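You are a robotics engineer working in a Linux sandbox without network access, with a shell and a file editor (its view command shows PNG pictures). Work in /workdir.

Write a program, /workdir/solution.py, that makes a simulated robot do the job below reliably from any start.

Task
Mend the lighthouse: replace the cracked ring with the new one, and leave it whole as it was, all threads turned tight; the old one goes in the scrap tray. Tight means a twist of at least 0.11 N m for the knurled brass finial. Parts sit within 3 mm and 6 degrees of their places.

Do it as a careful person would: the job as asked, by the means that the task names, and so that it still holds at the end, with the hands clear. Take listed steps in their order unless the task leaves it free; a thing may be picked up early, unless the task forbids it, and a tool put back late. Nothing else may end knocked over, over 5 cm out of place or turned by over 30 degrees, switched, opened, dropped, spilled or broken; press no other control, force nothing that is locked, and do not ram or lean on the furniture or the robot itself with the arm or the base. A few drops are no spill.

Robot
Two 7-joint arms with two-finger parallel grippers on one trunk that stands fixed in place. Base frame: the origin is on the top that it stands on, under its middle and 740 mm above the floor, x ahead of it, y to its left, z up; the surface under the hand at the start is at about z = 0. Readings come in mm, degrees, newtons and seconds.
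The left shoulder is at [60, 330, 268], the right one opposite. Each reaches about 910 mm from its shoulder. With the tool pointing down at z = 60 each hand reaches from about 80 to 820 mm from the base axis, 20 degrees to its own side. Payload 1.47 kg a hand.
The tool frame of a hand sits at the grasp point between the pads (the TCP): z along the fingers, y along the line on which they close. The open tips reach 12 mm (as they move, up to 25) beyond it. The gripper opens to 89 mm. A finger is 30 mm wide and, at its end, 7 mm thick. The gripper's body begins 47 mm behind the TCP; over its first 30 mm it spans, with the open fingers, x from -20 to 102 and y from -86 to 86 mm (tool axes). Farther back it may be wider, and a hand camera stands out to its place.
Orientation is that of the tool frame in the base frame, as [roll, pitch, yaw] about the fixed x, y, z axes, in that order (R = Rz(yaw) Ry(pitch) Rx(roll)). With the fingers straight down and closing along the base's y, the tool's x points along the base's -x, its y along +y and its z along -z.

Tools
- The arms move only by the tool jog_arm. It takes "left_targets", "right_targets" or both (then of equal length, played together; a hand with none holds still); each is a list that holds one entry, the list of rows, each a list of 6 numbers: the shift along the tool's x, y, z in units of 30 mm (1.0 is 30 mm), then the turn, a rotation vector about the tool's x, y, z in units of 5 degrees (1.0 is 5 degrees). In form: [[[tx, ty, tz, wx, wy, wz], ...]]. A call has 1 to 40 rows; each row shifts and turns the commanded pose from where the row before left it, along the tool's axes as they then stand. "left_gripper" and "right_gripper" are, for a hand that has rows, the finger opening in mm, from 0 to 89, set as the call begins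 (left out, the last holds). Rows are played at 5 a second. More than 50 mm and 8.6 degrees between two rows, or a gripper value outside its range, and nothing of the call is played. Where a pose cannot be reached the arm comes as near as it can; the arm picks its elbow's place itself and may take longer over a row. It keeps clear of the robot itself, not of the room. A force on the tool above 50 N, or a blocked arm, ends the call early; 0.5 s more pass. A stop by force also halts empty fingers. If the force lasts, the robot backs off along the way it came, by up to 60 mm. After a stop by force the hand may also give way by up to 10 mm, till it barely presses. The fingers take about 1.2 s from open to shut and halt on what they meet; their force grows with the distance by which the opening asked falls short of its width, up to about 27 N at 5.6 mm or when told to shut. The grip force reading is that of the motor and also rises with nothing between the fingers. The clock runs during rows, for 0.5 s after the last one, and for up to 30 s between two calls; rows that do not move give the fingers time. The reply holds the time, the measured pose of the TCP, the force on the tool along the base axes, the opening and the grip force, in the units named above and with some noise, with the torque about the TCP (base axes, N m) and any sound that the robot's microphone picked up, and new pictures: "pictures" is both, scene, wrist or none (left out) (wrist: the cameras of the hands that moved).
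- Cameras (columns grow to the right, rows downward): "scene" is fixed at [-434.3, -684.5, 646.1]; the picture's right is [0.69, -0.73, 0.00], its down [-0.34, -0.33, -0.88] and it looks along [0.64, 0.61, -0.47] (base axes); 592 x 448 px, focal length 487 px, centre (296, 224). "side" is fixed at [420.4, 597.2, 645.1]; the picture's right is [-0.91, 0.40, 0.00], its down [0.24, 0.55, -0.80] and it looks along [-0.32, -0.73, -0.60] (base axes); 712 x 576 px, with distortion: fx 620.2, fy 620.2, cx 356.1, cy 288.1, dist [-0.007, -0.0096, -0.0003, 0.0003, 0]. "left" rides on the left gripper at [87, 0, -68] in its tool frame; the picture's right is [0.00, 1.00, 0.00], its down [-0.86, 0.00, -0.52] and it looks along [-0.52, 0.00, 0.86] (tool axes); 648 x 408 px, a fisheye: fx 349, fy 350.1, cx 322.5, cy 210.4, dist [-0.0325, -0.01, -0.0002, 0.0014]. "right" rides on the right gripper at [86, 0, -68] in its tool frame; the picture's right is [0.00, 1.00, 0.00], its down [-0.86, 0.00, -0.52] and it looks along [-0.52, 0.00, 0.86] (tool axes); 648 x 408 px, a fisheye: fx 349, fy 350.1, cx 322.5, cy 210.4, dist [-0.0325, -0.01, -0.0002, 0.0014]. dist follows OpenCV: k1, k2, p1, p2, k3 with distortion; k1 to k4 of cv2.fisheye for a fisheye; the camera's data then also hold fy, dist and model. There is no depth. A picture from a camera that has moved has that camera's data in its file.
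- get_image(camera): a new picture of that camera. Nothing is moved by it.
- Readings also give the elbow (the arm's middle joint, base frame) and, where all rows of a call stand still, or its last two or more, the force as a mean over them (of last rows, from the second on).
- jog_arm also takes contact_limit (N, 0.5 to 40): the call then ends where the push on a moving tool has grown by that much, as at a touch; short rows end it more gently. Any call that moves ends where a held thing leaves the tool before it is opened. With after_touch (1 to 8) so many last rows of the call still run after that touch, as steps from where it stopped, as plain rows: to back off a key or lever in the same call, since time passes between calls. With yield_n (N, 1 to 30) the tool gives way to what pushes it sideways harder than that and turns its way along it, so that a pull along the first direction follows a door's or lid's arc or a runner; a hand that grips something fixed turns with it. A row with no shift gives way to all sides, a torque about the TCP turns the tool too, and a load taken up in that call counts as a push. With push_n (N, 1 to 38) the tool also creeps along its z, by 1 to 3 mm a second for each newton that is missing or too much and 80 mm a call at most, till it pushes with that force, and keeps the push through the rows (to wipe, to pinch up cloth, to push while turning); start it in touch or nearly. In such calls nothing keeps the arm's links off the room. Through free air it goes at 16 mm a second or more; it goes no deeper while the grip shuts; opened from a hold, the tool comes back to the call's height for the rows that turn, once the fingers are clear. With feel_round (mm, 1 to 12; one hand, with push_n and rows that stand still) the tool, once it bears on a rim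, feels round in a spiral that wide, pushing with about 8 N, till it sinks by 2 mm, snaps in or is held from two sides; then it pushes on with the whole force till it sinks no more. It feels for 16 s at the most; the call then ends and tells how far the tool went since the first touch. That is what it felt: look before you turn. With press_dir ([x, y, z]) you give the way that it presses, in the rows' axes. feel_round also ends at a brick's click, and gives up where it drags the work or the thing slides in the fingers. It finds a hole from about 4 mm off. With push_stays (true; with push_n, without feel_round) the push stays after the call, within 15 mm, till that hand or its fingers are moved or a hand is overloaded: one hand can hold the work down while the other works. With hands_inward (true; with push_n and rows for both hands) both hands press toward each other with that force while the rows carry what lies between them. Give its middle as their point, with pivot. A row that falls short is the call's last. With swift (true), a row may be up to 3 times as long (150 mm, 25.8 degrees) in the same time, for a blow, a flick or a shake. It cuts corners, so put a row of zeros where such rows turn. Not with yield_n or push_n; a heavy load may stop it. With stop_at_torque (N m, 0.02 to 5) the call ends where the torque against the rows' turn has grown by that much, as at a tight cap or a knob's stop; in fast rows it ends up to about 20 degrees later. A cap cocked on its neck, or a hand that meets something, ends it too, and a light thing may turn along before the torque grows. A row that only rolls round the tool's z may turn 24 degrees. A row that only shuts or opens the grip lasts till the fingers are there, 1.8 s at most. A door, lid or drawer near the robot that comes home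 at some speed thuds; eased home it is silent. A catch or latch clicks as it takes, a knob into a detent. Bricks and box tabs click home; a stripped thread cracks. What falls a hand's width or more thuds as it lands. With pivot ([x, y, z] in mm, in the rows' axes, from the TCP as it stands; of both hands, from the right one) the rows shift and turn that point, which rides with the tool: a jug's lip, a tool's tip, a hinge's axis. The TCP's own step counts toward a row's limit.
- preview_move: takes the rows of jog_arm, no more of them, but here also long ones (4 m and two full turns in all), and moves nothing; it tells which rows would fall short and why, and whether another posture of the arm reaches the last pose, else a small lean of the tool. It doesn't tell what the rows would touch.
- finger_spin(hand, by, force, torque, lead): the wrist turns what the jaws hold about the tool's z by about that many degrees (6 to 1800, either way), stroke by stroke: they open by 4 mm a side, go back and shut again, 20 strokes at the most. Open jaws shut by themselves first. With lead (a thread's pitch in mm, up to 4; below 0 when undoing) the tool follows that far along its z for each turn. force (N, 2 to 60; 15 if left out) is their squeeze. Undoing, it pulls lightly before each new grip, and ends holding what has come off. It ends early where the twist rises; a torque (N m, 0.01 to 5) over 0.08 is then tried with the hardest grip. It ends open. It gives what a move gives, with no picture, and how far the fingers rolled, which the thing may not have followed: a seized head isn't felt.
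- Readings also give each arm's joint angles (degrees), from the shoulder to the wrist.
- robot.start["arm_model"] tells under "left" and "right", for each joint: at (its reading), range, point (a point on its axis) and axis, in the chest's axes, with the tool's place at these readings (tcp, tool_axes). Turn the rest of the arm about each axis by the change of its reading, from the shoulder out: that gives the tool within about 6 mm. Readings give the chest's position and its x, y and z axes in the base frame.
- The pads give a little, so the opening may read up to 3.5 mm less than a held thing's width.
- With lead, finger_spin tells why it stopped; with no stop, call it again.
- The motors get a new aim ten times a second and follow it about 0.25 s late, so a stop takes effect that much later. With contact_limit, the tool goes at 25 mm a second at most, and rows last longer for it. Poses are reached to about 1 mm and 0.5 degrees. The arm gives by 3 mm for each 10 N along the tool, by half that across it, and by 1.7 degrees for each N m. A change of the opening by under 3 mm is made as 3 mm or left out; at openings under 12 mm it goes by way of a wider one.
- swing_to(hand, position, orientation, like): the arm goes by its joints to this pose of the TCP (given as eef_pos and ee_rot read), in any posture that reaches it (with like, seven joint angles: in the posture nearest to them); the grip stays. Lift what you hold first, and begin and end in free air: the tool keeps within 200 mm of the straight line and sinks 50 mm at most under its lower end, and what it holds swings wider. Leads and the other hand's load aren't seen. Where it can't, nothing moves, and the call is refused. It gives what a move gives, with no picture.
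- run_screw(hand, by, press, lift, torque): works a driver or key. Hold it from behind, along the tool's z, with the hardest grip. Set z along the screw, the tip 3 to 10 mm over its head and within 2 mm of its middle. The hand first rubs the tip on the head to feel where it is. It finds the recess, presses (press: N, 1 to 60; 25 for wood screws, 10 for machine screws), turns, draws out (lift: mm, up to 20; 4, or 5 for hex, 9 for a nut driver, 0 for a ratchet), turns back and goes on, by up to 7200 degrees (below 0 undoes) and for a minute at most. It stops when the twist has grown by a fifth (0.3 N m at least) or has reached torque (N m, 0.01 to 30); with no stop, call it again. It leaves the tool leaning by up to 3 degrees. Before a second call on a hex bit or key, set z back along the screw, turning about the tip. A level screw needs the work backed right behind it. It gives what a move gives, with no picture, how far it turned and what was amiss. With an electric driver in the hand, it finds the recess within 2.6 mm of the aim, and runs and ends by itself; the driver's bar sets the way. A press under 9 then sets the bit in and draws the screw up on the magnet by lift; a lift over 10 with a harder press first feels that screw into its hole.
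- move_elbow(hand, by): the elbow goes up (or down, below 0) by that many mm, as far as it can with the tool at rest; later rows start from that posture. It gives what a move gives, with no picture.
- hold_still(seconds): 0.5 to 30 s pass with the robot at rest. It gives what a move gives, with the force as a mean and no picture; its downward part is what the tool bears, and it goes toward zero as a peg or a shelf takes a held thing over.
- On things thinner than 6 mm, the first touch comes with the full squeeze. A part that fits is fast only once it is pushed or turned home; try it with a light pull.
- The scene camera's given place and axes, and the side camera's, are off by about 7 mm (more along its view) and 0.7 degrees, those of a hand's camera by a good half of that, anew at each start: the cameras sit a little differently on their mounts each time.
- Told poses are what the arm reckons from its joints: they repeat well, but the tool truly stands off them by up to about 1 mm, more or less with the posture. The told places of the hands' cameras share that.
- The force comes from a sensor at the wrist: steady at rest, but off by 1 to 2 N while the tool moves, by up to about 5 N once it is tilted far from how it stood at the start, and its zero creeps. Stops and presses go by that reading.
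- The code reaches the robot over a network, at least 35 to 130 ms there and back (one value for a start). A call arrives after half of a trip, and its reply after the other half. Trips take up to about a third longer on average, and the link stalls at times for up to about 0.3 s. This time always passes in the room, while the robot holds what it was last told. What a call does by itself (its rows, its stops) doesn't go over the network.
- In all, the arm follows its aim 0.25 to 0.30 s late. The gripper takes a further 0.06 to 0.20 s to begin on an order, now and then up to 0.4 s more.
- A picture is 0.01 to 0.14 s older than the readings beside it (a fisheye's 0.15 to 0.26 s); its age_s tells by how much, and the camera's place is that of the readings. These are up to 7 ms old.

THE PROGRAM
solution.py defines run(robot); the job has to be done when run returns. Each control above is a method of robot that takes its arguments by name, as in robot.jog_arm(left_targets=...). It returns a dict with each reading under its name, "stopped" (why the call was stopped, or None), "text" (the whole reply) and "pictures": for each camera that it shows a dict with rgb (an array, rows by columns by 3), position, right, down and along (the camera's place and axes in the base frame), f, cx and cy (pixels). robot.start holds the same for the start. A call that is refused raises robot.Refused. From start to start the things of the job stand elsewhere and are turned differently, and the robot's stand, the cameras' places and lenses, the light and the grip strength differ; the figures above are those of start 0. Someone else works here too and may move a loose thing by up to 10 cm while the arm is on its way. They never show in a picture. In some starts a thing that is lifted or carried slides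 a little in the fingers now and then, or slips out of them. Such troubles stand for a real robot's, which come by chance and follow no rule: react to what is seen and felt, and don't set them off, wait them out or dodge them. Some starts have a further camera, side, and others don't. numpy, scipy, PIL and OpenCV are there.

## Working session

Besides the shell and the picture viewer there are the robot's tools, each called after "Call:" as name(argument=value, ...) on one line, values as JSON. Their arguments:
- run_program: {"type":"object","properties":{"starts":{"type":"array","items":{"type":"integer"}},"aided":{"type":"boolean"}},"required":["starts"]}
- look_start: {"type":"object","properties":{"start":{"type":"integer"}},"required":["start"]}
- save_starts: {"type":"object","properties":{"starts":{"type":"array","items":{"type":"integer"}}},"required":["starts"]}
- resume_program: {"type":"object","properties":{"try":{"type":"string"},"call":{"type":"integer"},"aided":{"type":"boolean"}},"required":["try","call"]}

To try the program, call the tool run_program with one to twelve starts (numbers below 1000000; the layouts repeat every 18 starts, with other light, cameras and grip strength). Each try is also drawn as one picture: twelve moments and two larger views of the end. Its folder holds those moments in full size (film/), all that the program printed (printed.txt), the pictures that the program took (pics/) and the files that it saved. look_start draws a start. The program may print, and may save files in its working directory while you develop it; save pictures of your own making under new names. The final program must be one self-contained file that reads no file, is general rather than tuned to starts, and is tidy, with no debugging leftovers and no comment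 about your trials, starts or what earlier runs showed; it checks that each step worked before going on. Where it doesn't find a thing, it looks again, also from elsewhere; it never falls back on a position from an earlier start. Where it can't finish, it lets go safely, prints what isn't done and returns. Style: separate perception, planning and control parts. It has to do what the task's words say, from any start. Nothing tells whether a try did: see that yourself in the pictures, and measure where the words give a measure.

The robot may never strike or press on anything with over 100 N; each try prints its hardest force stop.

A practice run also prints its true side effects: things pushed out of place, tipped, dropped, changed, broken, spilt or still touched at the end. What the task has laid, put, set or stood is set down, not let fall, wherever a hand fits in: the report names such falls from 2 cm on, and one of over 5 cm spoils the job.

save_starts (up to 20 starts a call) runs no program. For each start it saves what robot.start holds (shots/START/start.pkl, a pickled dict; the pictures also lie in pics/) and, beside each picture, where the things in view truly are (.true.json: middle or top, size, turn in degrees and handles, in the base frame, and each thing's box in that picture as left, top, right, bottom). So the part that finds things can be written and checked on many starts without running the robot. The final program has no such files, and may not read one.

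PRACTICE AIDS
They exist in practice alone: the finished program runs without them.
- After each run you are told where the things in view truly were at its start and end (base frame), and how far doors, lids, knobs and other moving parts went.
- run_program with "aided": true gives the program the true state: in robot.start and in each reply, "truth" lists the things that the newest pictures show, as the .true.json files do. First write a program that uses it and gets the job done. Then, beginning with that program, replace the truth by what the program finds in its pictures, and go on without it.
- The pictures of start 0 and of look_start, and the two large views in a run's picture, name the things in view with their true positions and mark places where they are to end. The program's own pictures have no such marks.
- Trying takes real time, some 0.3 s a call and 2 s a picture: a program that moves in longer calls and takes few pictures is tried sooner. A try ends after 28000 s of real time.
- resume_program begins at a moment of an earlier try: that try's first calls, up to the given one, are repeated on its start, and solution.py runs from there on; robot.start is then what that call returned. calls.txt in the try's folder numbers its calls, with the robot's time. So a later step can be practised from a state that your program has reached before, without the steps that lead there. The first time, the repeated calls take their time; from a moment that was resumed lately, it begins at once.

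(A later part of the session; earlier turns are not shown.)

```bash
cd /workdir && ls && wc -l src/*.py && cat src/a_head.py && cat src/d_plan.py
```

```text
build.sh
cx.sh
dev
lg.sh
pics
runs
shots
solution.py
src
start0
tools.py
v
   62 src/a_head.py
  212 src/b_models.py
  513 src/c_see.py
  470 src/d_plan.py
  206 src/e_arm.py
  571 src/f_job.py
 2034 total
"""Mend the lighthouse: swap the cracked ring for the new one and screw the finial tight.

The file has four parts: the models of the things, perception, planning and control.
Lengths are in mm and angles in degrees, in the base frame unless a name says otherwise.
"""
import heapq
from contextlib import contextmanager
from dataclasses import dataclass, replace

import cv2
import numpy as np
from scipy.optimize import least_squares
from scipy.spatial.transform import Rotation

UP = np.array([0.0, 0.0, 1.0])


class Trouble(Exception):
    """A step did not work out."""


def wrap(angle, period=360.0):
    return (angle + period / 2) % period - period / 2


def heading(angle):
    """Level unit vector (or vectors) at this azimuth."""
    a = np.radians(angle)
    return np.stack([np.cos(a), np.sin(a), np.zeros_like(a)], -1)


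def azimuth(v):
    return np.degrees(np.arctan2(v[..., 1], v[..., 0]))


def unit(v):
    return v / np.maximum(np.linalg.norm(v, axis=-1, keepdims=True), 1e-9)


def at(xy, z):
    return np.array([xy[0], xy[1], z], float)


def gap(a, b):
    """Level distance between two places."""
    return float(np.hypot(a[0] - b[0], a[1] - b[1]))


def circle(radius, z=0.0, n=48):
    return radius * heading(np.arange(n) * 360.0 / n) + z * UP


def turned(angle):
    return Rotation.from_euler('z', angle, degrees=True).as_matrix()


def frame_along(axis):
    """A rotation whose z is this axis."""
    side = unit(np.cross([0.0, 1.0, 0.0] if abs(axis[1]) < 0.9 else [1.0, 0.0, 0.0], axis))
    return np.column_stack([side, np.cross(axis, side), axis])


# ======================================================================================
# Planning
# ======================================================================================

LOW_WAY, HIGH_WAY, REST_HEIGHT = 225.0, 345.0, 400.0    # heights of the TCP on its way
TALLEST = 290.0                                         # unknown things are taken to be this tall
FREE_ROUND = 540.0                                      # farther from the robot they may be walls
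MOST_ROLL = 145.0                                       # of the wrist, either way
MOST_REACH = 730.0                                      # from the shoulder to the wrist
USUAL_JOINTS = [0, -25, 0, 113, 0, 90, 0]               # of an arm at rest


@dataclass(eq=False)
class Thing:
    """What is known of a thing: where is 'rod', 'table', 'tray', 'hand' or 'lost'."""
    name: str
    shape: Shape
    where: str = 'lost'
    place: np.ndarray = None  # middle of its underside, as last known
    kind: Kind = None         # of a part of the lighthouse
    yaw: float = 0.0          # of the tray, or that toward which a fallen part leans
    lean: float = 0.0
    twist: float = 0.0        # how far a part is turned from the way it belongs
    bars_due: float = None    # the yaw of its bars as it belongs
    shaken: bool = False      # it may have tipped over since it was last seen
    relays: int = 0           # how often it has been set down only to be taken anew

    def note_bars(self, yaw):
        """Correct the twist by the yaw at which the bars were seen, where that is clearly another."""
        if self.bars_due is None:
            self.bars_due = yaw - self.twist
        off = wrap(yaw - self.twist - self.bars_due, 360 / self.kind.bars.count)
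        self.twist += off if abs(off) > 4 else 0

    def block(self):
        radius, height = self.shape.radius - min(self.shape.flats), self.shape.height
        if self.lean % 180:
            return Block(self.place, np.hypot(radius, height / 2), 2 * radius)
        return Block(self.place, radius, height, self.shape.flats, self.yaw)


def new_part(name, kind, where):
    return Thing(name, kind.shape, where, kind=kind)


class Scene:
    """The things of the job and the table round them."""

    def __init__(self):
        self.rock, self.tray = Thing('lighthouse', SEA), Thing('scrap tray', TRAY)
        self.old, self.new = new_part('cracked ring', RING, 'rod'), new_part('new ring', RING, 'lost')
        self.upper = [new_part(name, kind, 'rod') for name, kind in
                      (('gallery', GALLERY), ('lantern', LANTERN), ('roof', ROOF), ('finial', FINIAL))]
        self.finial = self.upper[-1]
        self.parts = [self.old, self.new] + self.upper
        self.table = TableMap()
        self.shunned = []     # spots that turned out to be taken

    def seat(self, part):
        return at(self.rock.place, part.kind.seat)

    def place_of(self, part):
        return self.seat(part) if part.where == 'rod' else part.place

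    def stack(self):
        return [part for part in self.parts if part.where == 'rod']

    def blocks(self, without=()):
        blocks = ROBOT_BLOCKS + self.shunned
        if self.rock.place is not None and self.rock not in without:
            top = max([RING.seat] + [p.kind.seat + p.shape.height for p in self.stack()])
            blocks = blocks + [Block(self.rock.place, radius, height)
                               for radius, height in (*ROCK_STEPS, (33, top), (14, ROD_TOP))]
        return blocks + [thing.block() for thing in [self.tray] + self.parts
                         if thing.where in ('table', 'tray') and thing not in without]

    def neighbours(self, part):
        """The loose parts that stand close enough to keep the fingers from this one, nearest first."""
        loose = [other for other in self.parts if other is not part and other.where in ('table', 'tray')]
        return sorted((other for other in loose if gap(other.place, self.place_of(part)) < 100),
                      key=lambda other: gap(other.place, self.place_of(part)))

    def in_tray(self, place):
        return self.tray.where == 'table' and self.tray.block().level_distance(place) < -8

    def room(self):
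        """A plan of the distance to what has not been seen as table or as a known thing."""
        return self.table.room([(b.place, b.radius + np.hypot(*b.flats) + 35) for b in self.blocks()])


def hidden(eye, place, blocks=ROBOT_BLOCKS):
    """Whether one of these blocks stands at a place, or between it and a camera."""
    line = np.linspace(eye, place + 15 * UP, 24)
    return min(block.distance(line).min() for block in blocks) < 8


def farthest(z):
    """How far from its shoulder a wrist reaches at this height."""
    return np.sqrt(MOST_REACH ** 2 - (z - 170) ** 2)


def raised(shoulder, stance, z, reach):
    """The stance lifted to a height and drawn in, so that the wrist stays within reach."""
    stance = stance.at_height(max(z, stance.point[2]))
    beyond = gap(stance.wrist, shoulder) - min(reach, farthest(stance.wrist[2]))
    return stance.shifted(-max(beyond, 0) * heading(azimuth(stance.wrist - shoulder)))


def trespass(free):
    """The cost of having this little room to an unknown area, which may be the space under a leaning thing."""
    return np.interp(free, (-60, -20, 10), (14, 2, 0))


def parallax(place, eye, other_eye):
    """The angle between two lines of sight to a place."""
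    return np.degrees(np.arccos(min(unit(eye - place) @ unit(other_eye - place), 1.0)))


def way(shoulder, stances, step, turn):
    """Stances at short intervals along a way through these, swinging round the shoulder."""
    ends = np.array([[azimuth(s.point - shoulder), gap(s.point, shoulder), s.point[2], s.az, s.tilt]
                     for s in stances])
    steps = []
    for first, last in zip(ends, ends[1:]):
        change = last - first
        length = np.linalg.norm([np.radians(change[0]) * max(first[1], last[1]), *change[1:3]])
        count = int(np.ceil(max(length / step, np.hypot(*change[3:]) / turn)))
        steps += [Stance(shoulder + radius * heading(bearing) + z * UP, az, tilt)
                  for bearing, radius, z, az, tilt in np.linspace(first, last, count + 1)[1:]]
    return steps or list(stances[-1:])


def flipped(joints):
    """Whether a wrist has turned inside out, as it may on a way that leads it close by straight."""
    return abs(joints[4]) > 110 and joints[5] < -20


class Chain:
    """The links of an arm. It follows its tool by the least motion of the joints, so its elbow can be foreseen."""

    def __init__(self, model, chest):
        self.zero, self.limits = np.array(model['at']), np.transpose(model['range'])
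        self.points, self.axes = chest + model['point'], unit(np.array(model['axis']))
        self.tcp, self.tool = chest + model['tcp'], np.transpose(model['tool_axes'])

    def pose(self, joints):
        """A point on each joint's axis, those axes, and the origin and axes of the tool."""
        own_turns = Rotation.from_rotvec(self.axes * (joints - self.zero)[:, None], degrees=True).as_matrix()
        turn, shift, points, axes = np.eye(3), np.zeros(3), [], []
        for own, point, axis in zip(own_turns, self.points, self.axes):
            points.append(turn @ point + shift)
            axes.append(turn @ axis)
            turn = turn @ own
            shift = points[-1] - turn @ point
        return np.array(points), np.array(axes), turn @ self.tcp + shift, turn @ self.tool

    def follow(self, joints, stances):
        """For each stance in turn: the joints, points from the elbow to the wrist, and how far the tool stays off."""
        track = []
        points, axes, origin, frame = self.pose(joints)
        for stance in stances:
            for _ in range(2):
                rates = np.vstack([np.cross(axes, origin - points).T / 1000, axes.T])
                due = np.r_[(stance.point - origin) / 1000, Rotation.from_matrix(stance.frame @ frame.T).as_rotvec()]
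                step = rates.T @ np.linalg.solve(rates @ rates.T + 1e-5 * np.eye(6), due)
                joints = np.clip(joints + np.degrees(step), *self.limits)
                points, axes, origin, frame = self.pose(joints)
            track.append((joints, np.linspace(points[3], points[5], 8), np.linalg.norm(stance.point - origin)))
        return [np.array(column) for column in zip(*track)]


@dataclass(frozen=True, eq=False)
class Visit:
    """How a hand goes in to a place: from ready, in free air, to goal, where it may roll by sweep."""
    arm: object
    place: np.ndarray
    ready: Stance
    goal: Stance
    hold: Hold = None
    sweep: float = 0.0
    cost: float = 0.0

    @property
    def eye(self):
        """Where the camera is while the hand stands ready."""
        return self.ready.point + self.ready.frame @ self.arm.camera.place

    def stances(self):
        rolled = [replace(self.goal, az=self.goal.az + self.sweep * share) for share in (0.5, 1)]
        return [self.ready, self.goal] + (rolled if self.sweep else [])


def make_visit(arm, place, where, hold, az, sweep=0.0):
    """Onto the rod the hand goes straight down, onto the table along its fingers."""
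    goal = hold.stance(place, az)
    back = (ROD_TOP + 24 - place[2]) * UP if where == 'rod' else -105 * goal.frame[:, 2]
    return Visit(arm, place, goal.shifted(back), goal, hold, sweep)


class Planner:
    """Chooses the arm, the way round of its hand and the spots where parts are parked."""

    def __init__(self, scene, arms, can_do):
        """can_do tells whether an arm reaches all through a visit."""
        self.scene, self.arms, self.can_do = scene, arms, can_do
        self.failed = []      # visits that went wrong, to be done in another way if there is one

    def blocks(self, arm, without=()):
        """What this arm keeps clear of: the scene, and the other hand at rest."""
        rests = [self.resting(other) for other in self.arms if other is not arm]
        return self.scene.blocks(without) + [Block(s.point + 20 * heading(s.az) - 25 * UP, 100, 300) for s in rests]

    # ---- costs

    @staticmethod
    def stretch(arm, wrists):
        """How awkward these places of its wrist are for the arm."""
        reach, across = (np.linalg.norm((wrists - arm.shoulder * [1, side, 1])[..., :2], axis=-1) for side in (1, -1))
        cost = ((reach - 400) / 250) ** 2 + 2 * ramp(reach, 260, 160) \
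            + 1.5 * ramp(across, 300, 235) + 18 * ramp(across, 235, 195)
        return np.where(reach > farthest(wrists[..., 2]), np.inf, cost)

    def strain(self, arm, stance):
        roll = abs(stance.az - arm.bearing(stance.point))
        return np.inf if roll > MOST_ROLL else 0.6 * (roll / 90) ** 2 + self.stretch(arm, stance.wrist)

    @staticmethod
    def crowding(stance, cloud, blocks, room):
        """How near the hand comes to known things, and how much of it hangs low or far out over unknown ones."""
        points = stance.point + cloud @ stance.frame.T
        clearance = min(block.distance(points).min() for block in blocks)
        exposed = (points[:, 2] < TALLEST) | (np.linalg.norm(points[:, :2], axis=1) > FREE_ROUND)
        free = np.where(exposed, read_plan(room, points), np.inf)
        return np.inf if clearance < 0 else \
            5 * ramp(clearance, 35, 0) ** 2 + 12 * ramp(free, 40, 0).mean() + trespass(free.min())

    def posture_cost(self, visit, room):
        """The cost of joints near their ends, of a forearm low over unknown things and of a stray elbow.

        No camera watches the room behind and beside the robot, and a wall may be close.
        """
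        arm = visit.arm
        route = self.route(arm, visit.ready)
        coming = way(arm.shoulder, [arm.stance] + route, 50, 12)
        joints, forearms, misses = arm.chain.follow(arm.joints, coming + way(arm.shoulder, visit.stances(), 50, 12))
        sag = 50 * ramp(abs(visit.goal.tilt), 30, 55)      # of the wrist's motor, while the hand leans far over
        low = forearms[forearms[..., 2] - sag < TALLEST]
        elbows = np.vstack([arm.elbow, forearms[:, 0]])
        outside = np.maximum((elbows - arm.shoulder) * [-1, np.sign(arm.shoulder[1]), 0], 0)
        stray = np.interp(np.linalg.norm(outside, axis=1), (130, 200, 260, 300), (0, 5, 6, 20))
        to_go = np.minimum(joints - arm.chain.limits[0], arm.chain.limits[1] - joints)[len(coming) // 2:].min()
        jerk = abs(np.diff(joints, axis=0)).max()
        return stray[len(coming):].max() + stray.max() - stray[0] \
            + trespass(read_plan(room, low).min(initial=99) - 25 - sag / 2) \
            + 4 * ramp(to_go, 10, 0) + 2 * ramp(jerk, 25, 60) + 8 * ramp(misses.max(), 3, 12) + 6 * flipped(joints[-1])

    def failures(self, visit):
        return sum(f.arm is visit.arm and gap(f.place, visit.place) < 25 and abs(f.goal.az - visit.goal.az) < 25
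                   for f in self.failed)

    def priced(self, visits, opening, without, extra=lambda visit: 0.0):
        """The visits that seem possible, cheapest first."""
        cloud, room = hand_points(opening), self.scene.room()
        blocks = {arm: self.blocks(arm, without) for arm in self.arms}
        priced = []
        for visit in visits:
            arm = visit.arm
            cost = max(self.strain(arm, s) for s in visit.stances()) + 5 * self.failures(visit) ** 2 + extra(visit)
            if cost < np.inf:
                cost += max(self.crowding(s, cloud, blocks[arm], room) for s in visit.stances()) \
                    + 8 * hidden(visit.eye, visit.place)
            if cost < np.inf:
                priced.append(replace(visit, cost=cost))
        return sorted(priced, key=lambda visit: visit.cost)

    @staticmethod
    def azimuths(arm, place, step=10):
        return arm.bearing(place) + np.arange(-140, 141, step)

    @staticmethod
    def changing_to(arm):
        return (0 if arm.camera.calibrated else 1.5) + (0.5 if arm.origin[2] > REST_HEIGHT - 20 else 0)

    def choose(self, options, most=np.inf):
        """The cheapest option that can be done, or None; an option is a list of visits and an extra cost."""
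        postures, verdicts, room = {}, {}, self.scene.room()
        queue = sorted((extra + sum(v.cost for v in visits), k, False) for k, (visits, extra) in enumerate(options))
        while queue and queue[0][0] < most and len(verdicts) < 150:
            cost, k, appraised = heapq.heappop(queue)
            visits = options[k][0]
            if not all(verdicts.get(visit, True) for visit in visits):
                continue
            if not appraised:
                postures.update({visit: self.posture_cost(visit, room) for visit in visits if visit not in postures})
                heapq.heappush(queue, (cost + sum(postures[visit] for visit in visits), k, True))
            elif all(verdicts.get(visit) or verdicts.setdefault(visit, self.can_do(visit)) for visit in visits):
                return options[k]
        return None

    def best(self, visits, most=np.inf):
        option = self.choose([([visit], self.changing_to(visit.arm)) for visit in visits], most)
        return option and option[0][0]

    # ---- visits to choose from

    def sweeps(self, arm, place, hold, sense):
        """Visits to the top of the rod in which the hand rolls as far as it may."""
        visits = [make_visit(arm, place, 'rod', hold, az, sense * sweep)
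                  for sweep in (180, 130, 80) for az in self.azimuths(arm, place, 20) + sense * 10]
        return self.priced(visits, 40, [self.scene.rock], lambda visit: (180 - abs(visit.sweep)) / 30)

    def picks(self, arm, part, hold):
        place = self.scene.place_of(part)
        if part is self.scene.finial and part.where == 'rod':
            return self.sweeps(arm, place, hold, +1)
        visits = [make_visit(arm, place, part.where, hold, az) for az in self.azimuths(arm, place)]
        below = {'rod': self.scene.rock, 'tray': self.scene.tray}.get(part.where)
        return self.priced(visits, part.kind.width + part.kind.spare, [part, below])

    def puts(self, arm, part, where, hold):
        """Visits that put a part on the rod or in the tray, whichever way round it comes to lie."""
        scene = self.scene
        if where == 'rod' and not hold.clears_rod():
            return []
        if part is scene.finial:
            return self.sweeps(arm, scene.seat(part), hold, -1)
        place = scene.seat(part) if where == 'rod' else at(scene.tray.place, TRAY_FLOOR)
        visits = [make_visit(arm, place, where, hold, az) for az in self.azimuths(arm, place)]
        return self.priced(visits, part.kind.width + 12, [part, scene.rock if where == 'rod' else scene.tray])

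    def fitting(self, puts, part, where, twist):
        """Those of the puts that leave the part the right way round; twist is its own less the hand's azimuth."""
        if where != 'rod' or part is self.scene.finial:
            return puts
        return [put for put in puts if abs(wrap(put.goal.az + twist, part.kind.period)) <= 5]

    def parking_spots(self, part, users):
        """Spots of bare table near the lighthouse that suit these arms, with their costs."""
        scene = self.scene
        spots = np.round(scene.rock.place) + square(400, 20.0)
        room = read_plan(scene.room(), spots)
        apart = np.min([block.level_distance(spots) for block in scene.blocks([part])], 0)
        cost = np.linalg.norm(spots - scene.rock.place, axis=1) / 90 + 3 * ramp(apart, 115, 55) \
            + 3 * ramp(room, 150, 60) + 3 * ramp(spots[:, 0], 190, 90)
        for user in users:
            cost += 1.5 * self.stretch(user, spots + 330 * UP) \
                + 3 * ramp(np.linalg.norm(spots - user.shoulder, axis=1), 320, 240)
        cost[(room < 55) | (apart < 55) | (read_plan(band_mean(scene.table.bare, 0, 45), spots) < 0.97)] = np.inf
        chosen = []
        while len(chosen) < 10 and cost.min() < np.inf:
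            spot = spots[np.argmin(cost)]
            chosen.append((spot, cost.min()))
            cost[np.linalg.norm(spots - spot, axis=1) < 35] = np.inf
        return chosen

    # ---- choices

    def pick(self, part, where):
        """How to take a part that is to go there, or None; and whether it has to be set down and taken anew."""
        if part.lean:
            return self.righting(part), True
        usual = Hold.usual(part.kind)
        picks = {arm: self.picks(arm, part, usual) for arm in self.arms}
        any_picks = sum(picks.values(), [])
        if part.where != 'rod':
            any_picks += [pick for arm in self.arms for tilt in part.kind.shallow
                          for pick in self.picks(arm, part, Hold.shallow(part.kind, tilt))]
        options = [([pick], self.changing_to(pick.arm) + 60) for pick in any_picks]
        direct = []
        for arm in self.arms if where != 'table' else ():
            puts = self.puts(arm, part, where, usual)
            direct += [([pick, put], self.changing_to(arm)) for pick in picks[arm]
                       for put in self.fitting(puts, part, where, part.twist - pick.goal.az)]
            options += [([pick, put], self.changing_to(pick.arm) + 4 + 12 * part.relays)
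                        for pick in any_picks for put in puts[:4]]
        option = self.choose(direct + options)
        return option and option[0][0], where != 'table' and not any(option is other for other in direct)

    def righting(self, part):
        """How to take a fallen part by its sides, so that tilting the hand brings it toward upright."""
        holds = [Hold.sideways(part.kind, sense * part.lean, tilt)
                 for sense in (1, -1) for tilt in np.arange(TILTS[1], TILTS[0], -10)]
        visits = []
        for hold in filter(lambda hold: hold and hold.righted()[1] < 35, holds):
            for arm in self.arms:
                bearing = arm.bearing(part.place)
                along = bearing + wrap(part.yaw + 180 * (hold.lean < 0) - bearing)
                visits += [make_visit(arm, part.place, part.where, hold, az)
                           for az in ([along] if part.lean % 180 else self.azimuths(arm, part.place, 20))]
        opening = part.kind.width + part.kind.spare
        return self.best(self.priced(visits, opening, [part], lambda visit: visit.hold.righted()[1] / 5))

    def put(self, arm, part, where):
        """How to put the held part on the rod or in the tray, or None."""
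        twist = part.twist - arm.taken_at
        puts = self.fitting(self.puts(arm, part, where, arm.hold), part, where, twist)
        if where == 'rod' and part is not self.scene.finial:
            puts = [replace(make_visit(arm, put.place, where, arm.hold,
                                       put.goal.az - wrap(put.goal.az + twist, part.kind.period)), cost=put.cost)
                    for put in puts]
        return self.best([put for put in puts if self.failures(put) < 2], 22 + 15 * part.relays)

    def park(self, arm, part, for_both=False):
        """How to stand the held part on the table, where this arm or both can take it again."""
        visits = [replace(make_visit(arm, spot, 'table', arm.hold, az), cost=cost)
                  for spot, cost in self.parking_spots(part, self.arms if for_both else [arm])
                  for az in self.azimuths(arm, spot, 20)]
        visit = self.best(self.priced(visits, part.kind.width + 16, [part], lambda visit: visit.cost))
        if visit is None:
            raise Trouble(f'there is no spot to set the {part.name} down')
        return visit

    def sweep(self, arms, sense):
        """How one of these arms rolls its hand round the finial's place."""
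        place, hold = self.scene.seat(self.scene.finial), Hold.usual(FINIAL)
        visit = self.best([visit for arm in arms for visit in self.sweeps(arm, place, hold, sense)])
        if visit is None:
            raise Trouble('no hand can turn above the lighthouse')
        return visit

    def lookout(self, arms, place, z, asides=(0, 60, 120, 180), eyes=()):
        """A stance from which the camera looks down at a place, from another side than these earlier eyes."""
        stances = [(arm, Stance(at(place, z) + aside * heading(az), az))
                   for arm in arms for az in self.azimuths(arm, place, 20) for aside in asides]
        visits = [Visit(arm, place, stance, stance) for arm, stance in stances]
        visits = [visit for visit in visits if all(parallax(place, visit.eye, eye) > 16 for eye in eyes)]
        return self.best(self.priced(visits, 89, (), lambda visit: gap(visit.goal.point, place) / 80))

    def resting(self, arm):
        """High up, ahead of the shoulder or as far outward as leaves room round the lighthouse."""
        for bearing in np.sign(arm.shoulder[1]) * np.array([5.0, 20.0, 35.0]):
            point = arm.shoulder + 340 * heading(bearing) + REST_HEIGHT * UP
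            if self.scene.rock.place is None or gap(point, self.scene.rock.place) > 245:
                break
        return Stance(point, bearing)

    # ---- routes

    def routes(self, arm, goal):
        """Ways to the goal: first those that keep clear of everything, from low to high, then the least tight."""
        start = arm.stance
        cloud = hand_points(arm.opening)
        if arm.part:
            origin, frame = arm.hold.pose(np.zeros(3), np.eye(3))
            cloud = np.vstack([cloud, origin + arm.part.shape.body()[::6] @ frame.T])
        blocks, room = self.blocks(arm), self.scene.room()

        def swept(stances):
            return np.vstack([s.point + cloud @ s.frame.T for s in way(arm.shoulder, stances, 25, 15)])

        def clearances(points):
            return np.array([block.distance(points).min() for block in blocks])

        wanted = np.minimum(clearances(np.vstack([swept([start]), swept([goal])])) - 3, 15)
        tight = []
        for level in (min(start.point[2], goal.point[2], LOW_WAY), 200, LOW_WAY, TALLEST - 45, HIGH_WAY):
            for reach in (np.inf, 420):
                ends = [raised(arm.shoulder, end, level, reach) for end in (start, goal)]
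                across = swept(ends)
                lack = 16 - read_plan(room, across[across[:, 2] < TALLEST]).min(initial=99)
                if lack <= 0 or level == HIGH_WAY:
                    lack = max(wanted - clearances(swept([start] + ends + [goal])))
                    if lack <= 0:
                        yield ends + [goal]
                    else:
                        tight.append((lack, ends + [goal]))
        yield from (stances for _, stances in sorted(tight, key=lambda entry: entry[0]))

    def route(self, arm, goal):
        return next(self.routes(arm, goal))
```

```bash
cd /workdir && cat src/e_arm.py
```

```text
# ======================================================================================
# Control: one arm
# ======================================================================================

STILL = [0.0] * 6
SIDE_STIFFNESS, PUSH_STIFFNESS = 6.7, 3.4     # of the arm, N per mm


class Arm:
    """Moves one arm, and keeps its readings and what it holds."""

    def __init__(self, robot, side):
        self.robot, self.side, self.shoulder = robot, side, SHOULDERS[side]
        self.reply = robot.start
        self.camera = Camera(robot.start['pictures'][side], self.origin, self.frame)
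        self.chain = Chain(robot.start['arm_model'][side], np.array(robot.start['chest position']))
        self.part = self.hold = None
        self.relaying = False  # the part is to be set down and taken anew
        self.taken_at = 0.0   # the hand's azimuth when it took the part
        self.way_out = None   # the stance to back off to, while the hand is in among things
        self.free_force = self._read('contact_force')

    # ---- readings

    def _read(self, name):
        return np.array(self.reply[f'{self.side}_{name}'], float)

    @property
    def origin(self):
        return self._read('eef_pos')

    @property
    def frame(self):
        return Rotation.from_euler('xyz', self._read('ee_rot'), degrees=True).as_matrix()

    @property
    def opening(self):
        return float(self._read('opening'))

    @property
    def joints(self):
        return self._read('joint angles')

    @property
    def elbow(self):
        return self._read('elbow')

    @property
    def push(self):
        """The force on the tool, less what it read in free air."""
        return self._read('contact_force') - self.free_force

    def bearing(self, point):
        return float(azimuth(point - self.shoulder))

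    @property
    def stance(self):
        frame = self.frame
        az = azimuth(np.cross(UP, frame[:, 1]))
        about = self.bearing(self.origin) + self.joints[6] * np.sign(self.shoulder[1])
        tilt = np.degrees(np.arctan2(-frame[:, 2] @ heading(az), -frame[2, 2]))
        return Stance(self.origin, about + wrap(az - about), tilt)

    def grips(self, kind, slack=4.5):
        """Whether the fingers press on such a part; slack is how much further they may have shut."""
        return -slack < self.opening - kind.width < 6 and self._read('finger_force') > 3

    def height_for(self, z):
        """The height of the TCP at which the held part's underside is at z."""
        return z - (self.frame @ self.hold.offset)[2]

    def part_with(self, where):
        """Note where and which way round the held part leaves the hand; returns it."""
        part, self.part = self.part, None
        part.where, part.twist = where, part.twist + self.stance.az - self.taken_at
        part.shaken = part.shaken or where == 'lost'
        part.place = at(self.hold.pose(self.origin, self.frame)[0], TRAY_FLOOR if where == 'tray' else 0)
        return part

    # ---- moves

    def _turn_to(self, stance):
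        return float(np.degrees(Rotation.from_matrix(self.frame.T @ stance.frame).magnitude()))

    def _rows(self, stances):
        rows, origin, frame = [], self.origin, self.frame
        for stance in stances:
            turn = Rotation.from_matrix(frame.T @ stance.frame).as_rotvec(degrees=True)
            rows.append(np.r_[(stance.point - origin) @ frame / 30, turn / 5].tolist())
            origin, frame = stance.point, stance.frame
        return rows

    def _play(self, rows, opening=None, **stops):
        """Play rows; tells whether they were stopped."""
        if opening is not None:
            stops[f'{self.side}_gripper'] = float(np.clip(opening, 0, 89))
        self.reply = self.robot.jog_arm(**{f'{self.side}_targets': [rows]}, **stops)
        if self.part and not self.grips(self.part.kind):
            self.relaying = True
            if not self.grips(self.part.kind, self.part.kind.width / 2):
                raise Trouble(f'the {self.part_with("lost").name} has left the fingers')
        return bool(self.reply['stopped'])

    def reaches(self, stances):
        rows = self._rows(way(self.shoulder, [self.stance] + stances, 70, 20))
        reply = self.robot.preview_move(**{f'{self.side}_targets': [rows[:40]]})
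        return 'fall short' not in reply['text']

    def _follow(self, stances, step, opening=None, **stops):
        """Move through stances; tells whether the tool was stopped or fell short, or the arm leant on something."""
        straighten = [self.stance] if self._turn_to(self.stance) > 2 else []
        steps = straighten + way(self.shoulder, [self.stance] + stances, step, 7.5)
        for k in range(0, len(steps), 38):
            rows = self._rows(steps[k:k + 38]) + [STILL] * 2 * (k + 38 >= len(steps))
            if self._play(rows, opening, **stops) or 'leant on' in self.reply['text']:
                return True
        return np.linalg.norm(self.origin - stances[-1].point) > 6 or self._turn_to(stances[-1]) > 4

    def go(self, stances, opening=None):
        """Move through free air; an arm that meets something goes back a good bit of the way it came."""
        start = self.stance
        if self._follow(stances, 30 if self.part else 40, opening):
            self.wait(1.0)
            passed = [start] + way(self.shoulder, [start] + stances, 30, 7.5)
            k = int(np.argmin([np.linalg.norm(s.point - self.origin) + 4 * self._turn_to(s) for s in passed]))
            self._follow(passed[max(k - 8, 0):max(k, 1)][::-1], 30)
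            raise Trouble(f'the {self.side} arm was stopped on its way')

    def feel(self, goal, step=5.0, limit=5.0):
        """Move slowly toward a stance; tells whether the tool touched something."""
        return self._follow([goal], step, contact_limit=limit)

    def trim(self, goal, within=0.7):
        """Make up for the small error with which the arm lands."""
        for _ in range(2):
            if np.linalg.norm(self.origin - goal.point) > within:
                self.go([goal])

    def relieve(self, keep=0.5):
        """Give way to the push on the tool, but for a light press downward."""
        self.wait()
        for _ in range(2):
            push = self.push
            shift = at(push / SIDE_STIFFNESS, max(push[2] - keep, 0) / PUSH_STIFFNESS)
            if np.linalg.norm(shift) < 0.25:
                break
            self._play([np.r_[np.clip(shift, -4, 4) @ self.frame / 30, 0, 0, 0].tolist()] + [STILL] * 2)

    def slide(self, z, step, most=8.0):
        """Move straight up or down along the rod, giving way where it rubs; tells whether z was reached.

        Where the hand gets no further it tries again with more force, up to most.
        """
        limit = 3.5
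        for _ in range(12):
            last = self.origin[2]
            if not self.feel(self.stance.at_height(z), step, limit):
                return True
            stuck = abs(self.origin[2] - last) < 1.0
            self.relieve()
            limit, step = limit + 2 * stuck, min(step, 2.5)
            if limit > most:
                break
        return False

    def lift_elbow(self):
        """The elbow drifts sideways as the hand moves about; this brings it back over the arm."""
        stance, bearing = self.stance, self.bearing(self.origin)
        aside = (self.elbow - self.shoulder) @ heading(bearing + 90)
        if abs(aside) > 35 and abs(stance.tilt) < 5 and abs(stance.az - bearing) < 45:
            self.reply = self.robot.move_elbow(hand=self.side, by=300)

    def swing(self, goal):
        """Go high up, and from there by the joints into the usual posture at a stance."""
        self.go([raised(self.shoulder, self.stance, HIGH_WAY, 420)])
        angles = Rotation.from_matrix(goal.frame).as_euler('xyz', degrees=True)
        self.reply = self.robot.swing_to(hand=self.side, position=goal.point.tolist(), orientation=angles.tolist(),
                                         like=USUAL_JOINTS)
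        self.lift_elbow()

    def roll(self, angle, rise=0.0, opening=None, step=20.5, **stops):
        """Set the fingers, then turn the hand about its own axis by this much azimuth while it rises."""
        count = max(1, int(np.ceil(abs(angle) / step)))
        row = [0, 0, -rise / count / 30, 0, 0, -angle / count / 5]
        return self._play([STILL] * 2 * (opening is not None) + [row] * count + [STILL] * 2, opening, **stops)

    def set_fingers(self, opening):
        self._play([STILL] * 2, opening)

    def shut_on(self, kind):
        """Grip such a part firmly; tells whether there is one between the fingers."""
        self.set_fingers(kind.squeeze)
        if self.grips(kind) and self._read('finger_force') < 12:
            self.set_fingers(0)
            self.set_fingers(kind.squeeze)
        return self.grips(kind)

    def wait(self, seconds=0.5):
        self.reply = self.robot.hold_still(seconds=seconds)

    def look(self):
        """A picture with the arm at rest in free air."""
        self.wait()
        self.free_force = self._read('contact_force')
        rgb = self.robot.get_image(camera=self.side)['pictures'][self.side]['rgb']
        return View(np.asarray(rgb), self.camera, self.origin, self.frame, self.opening)
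```

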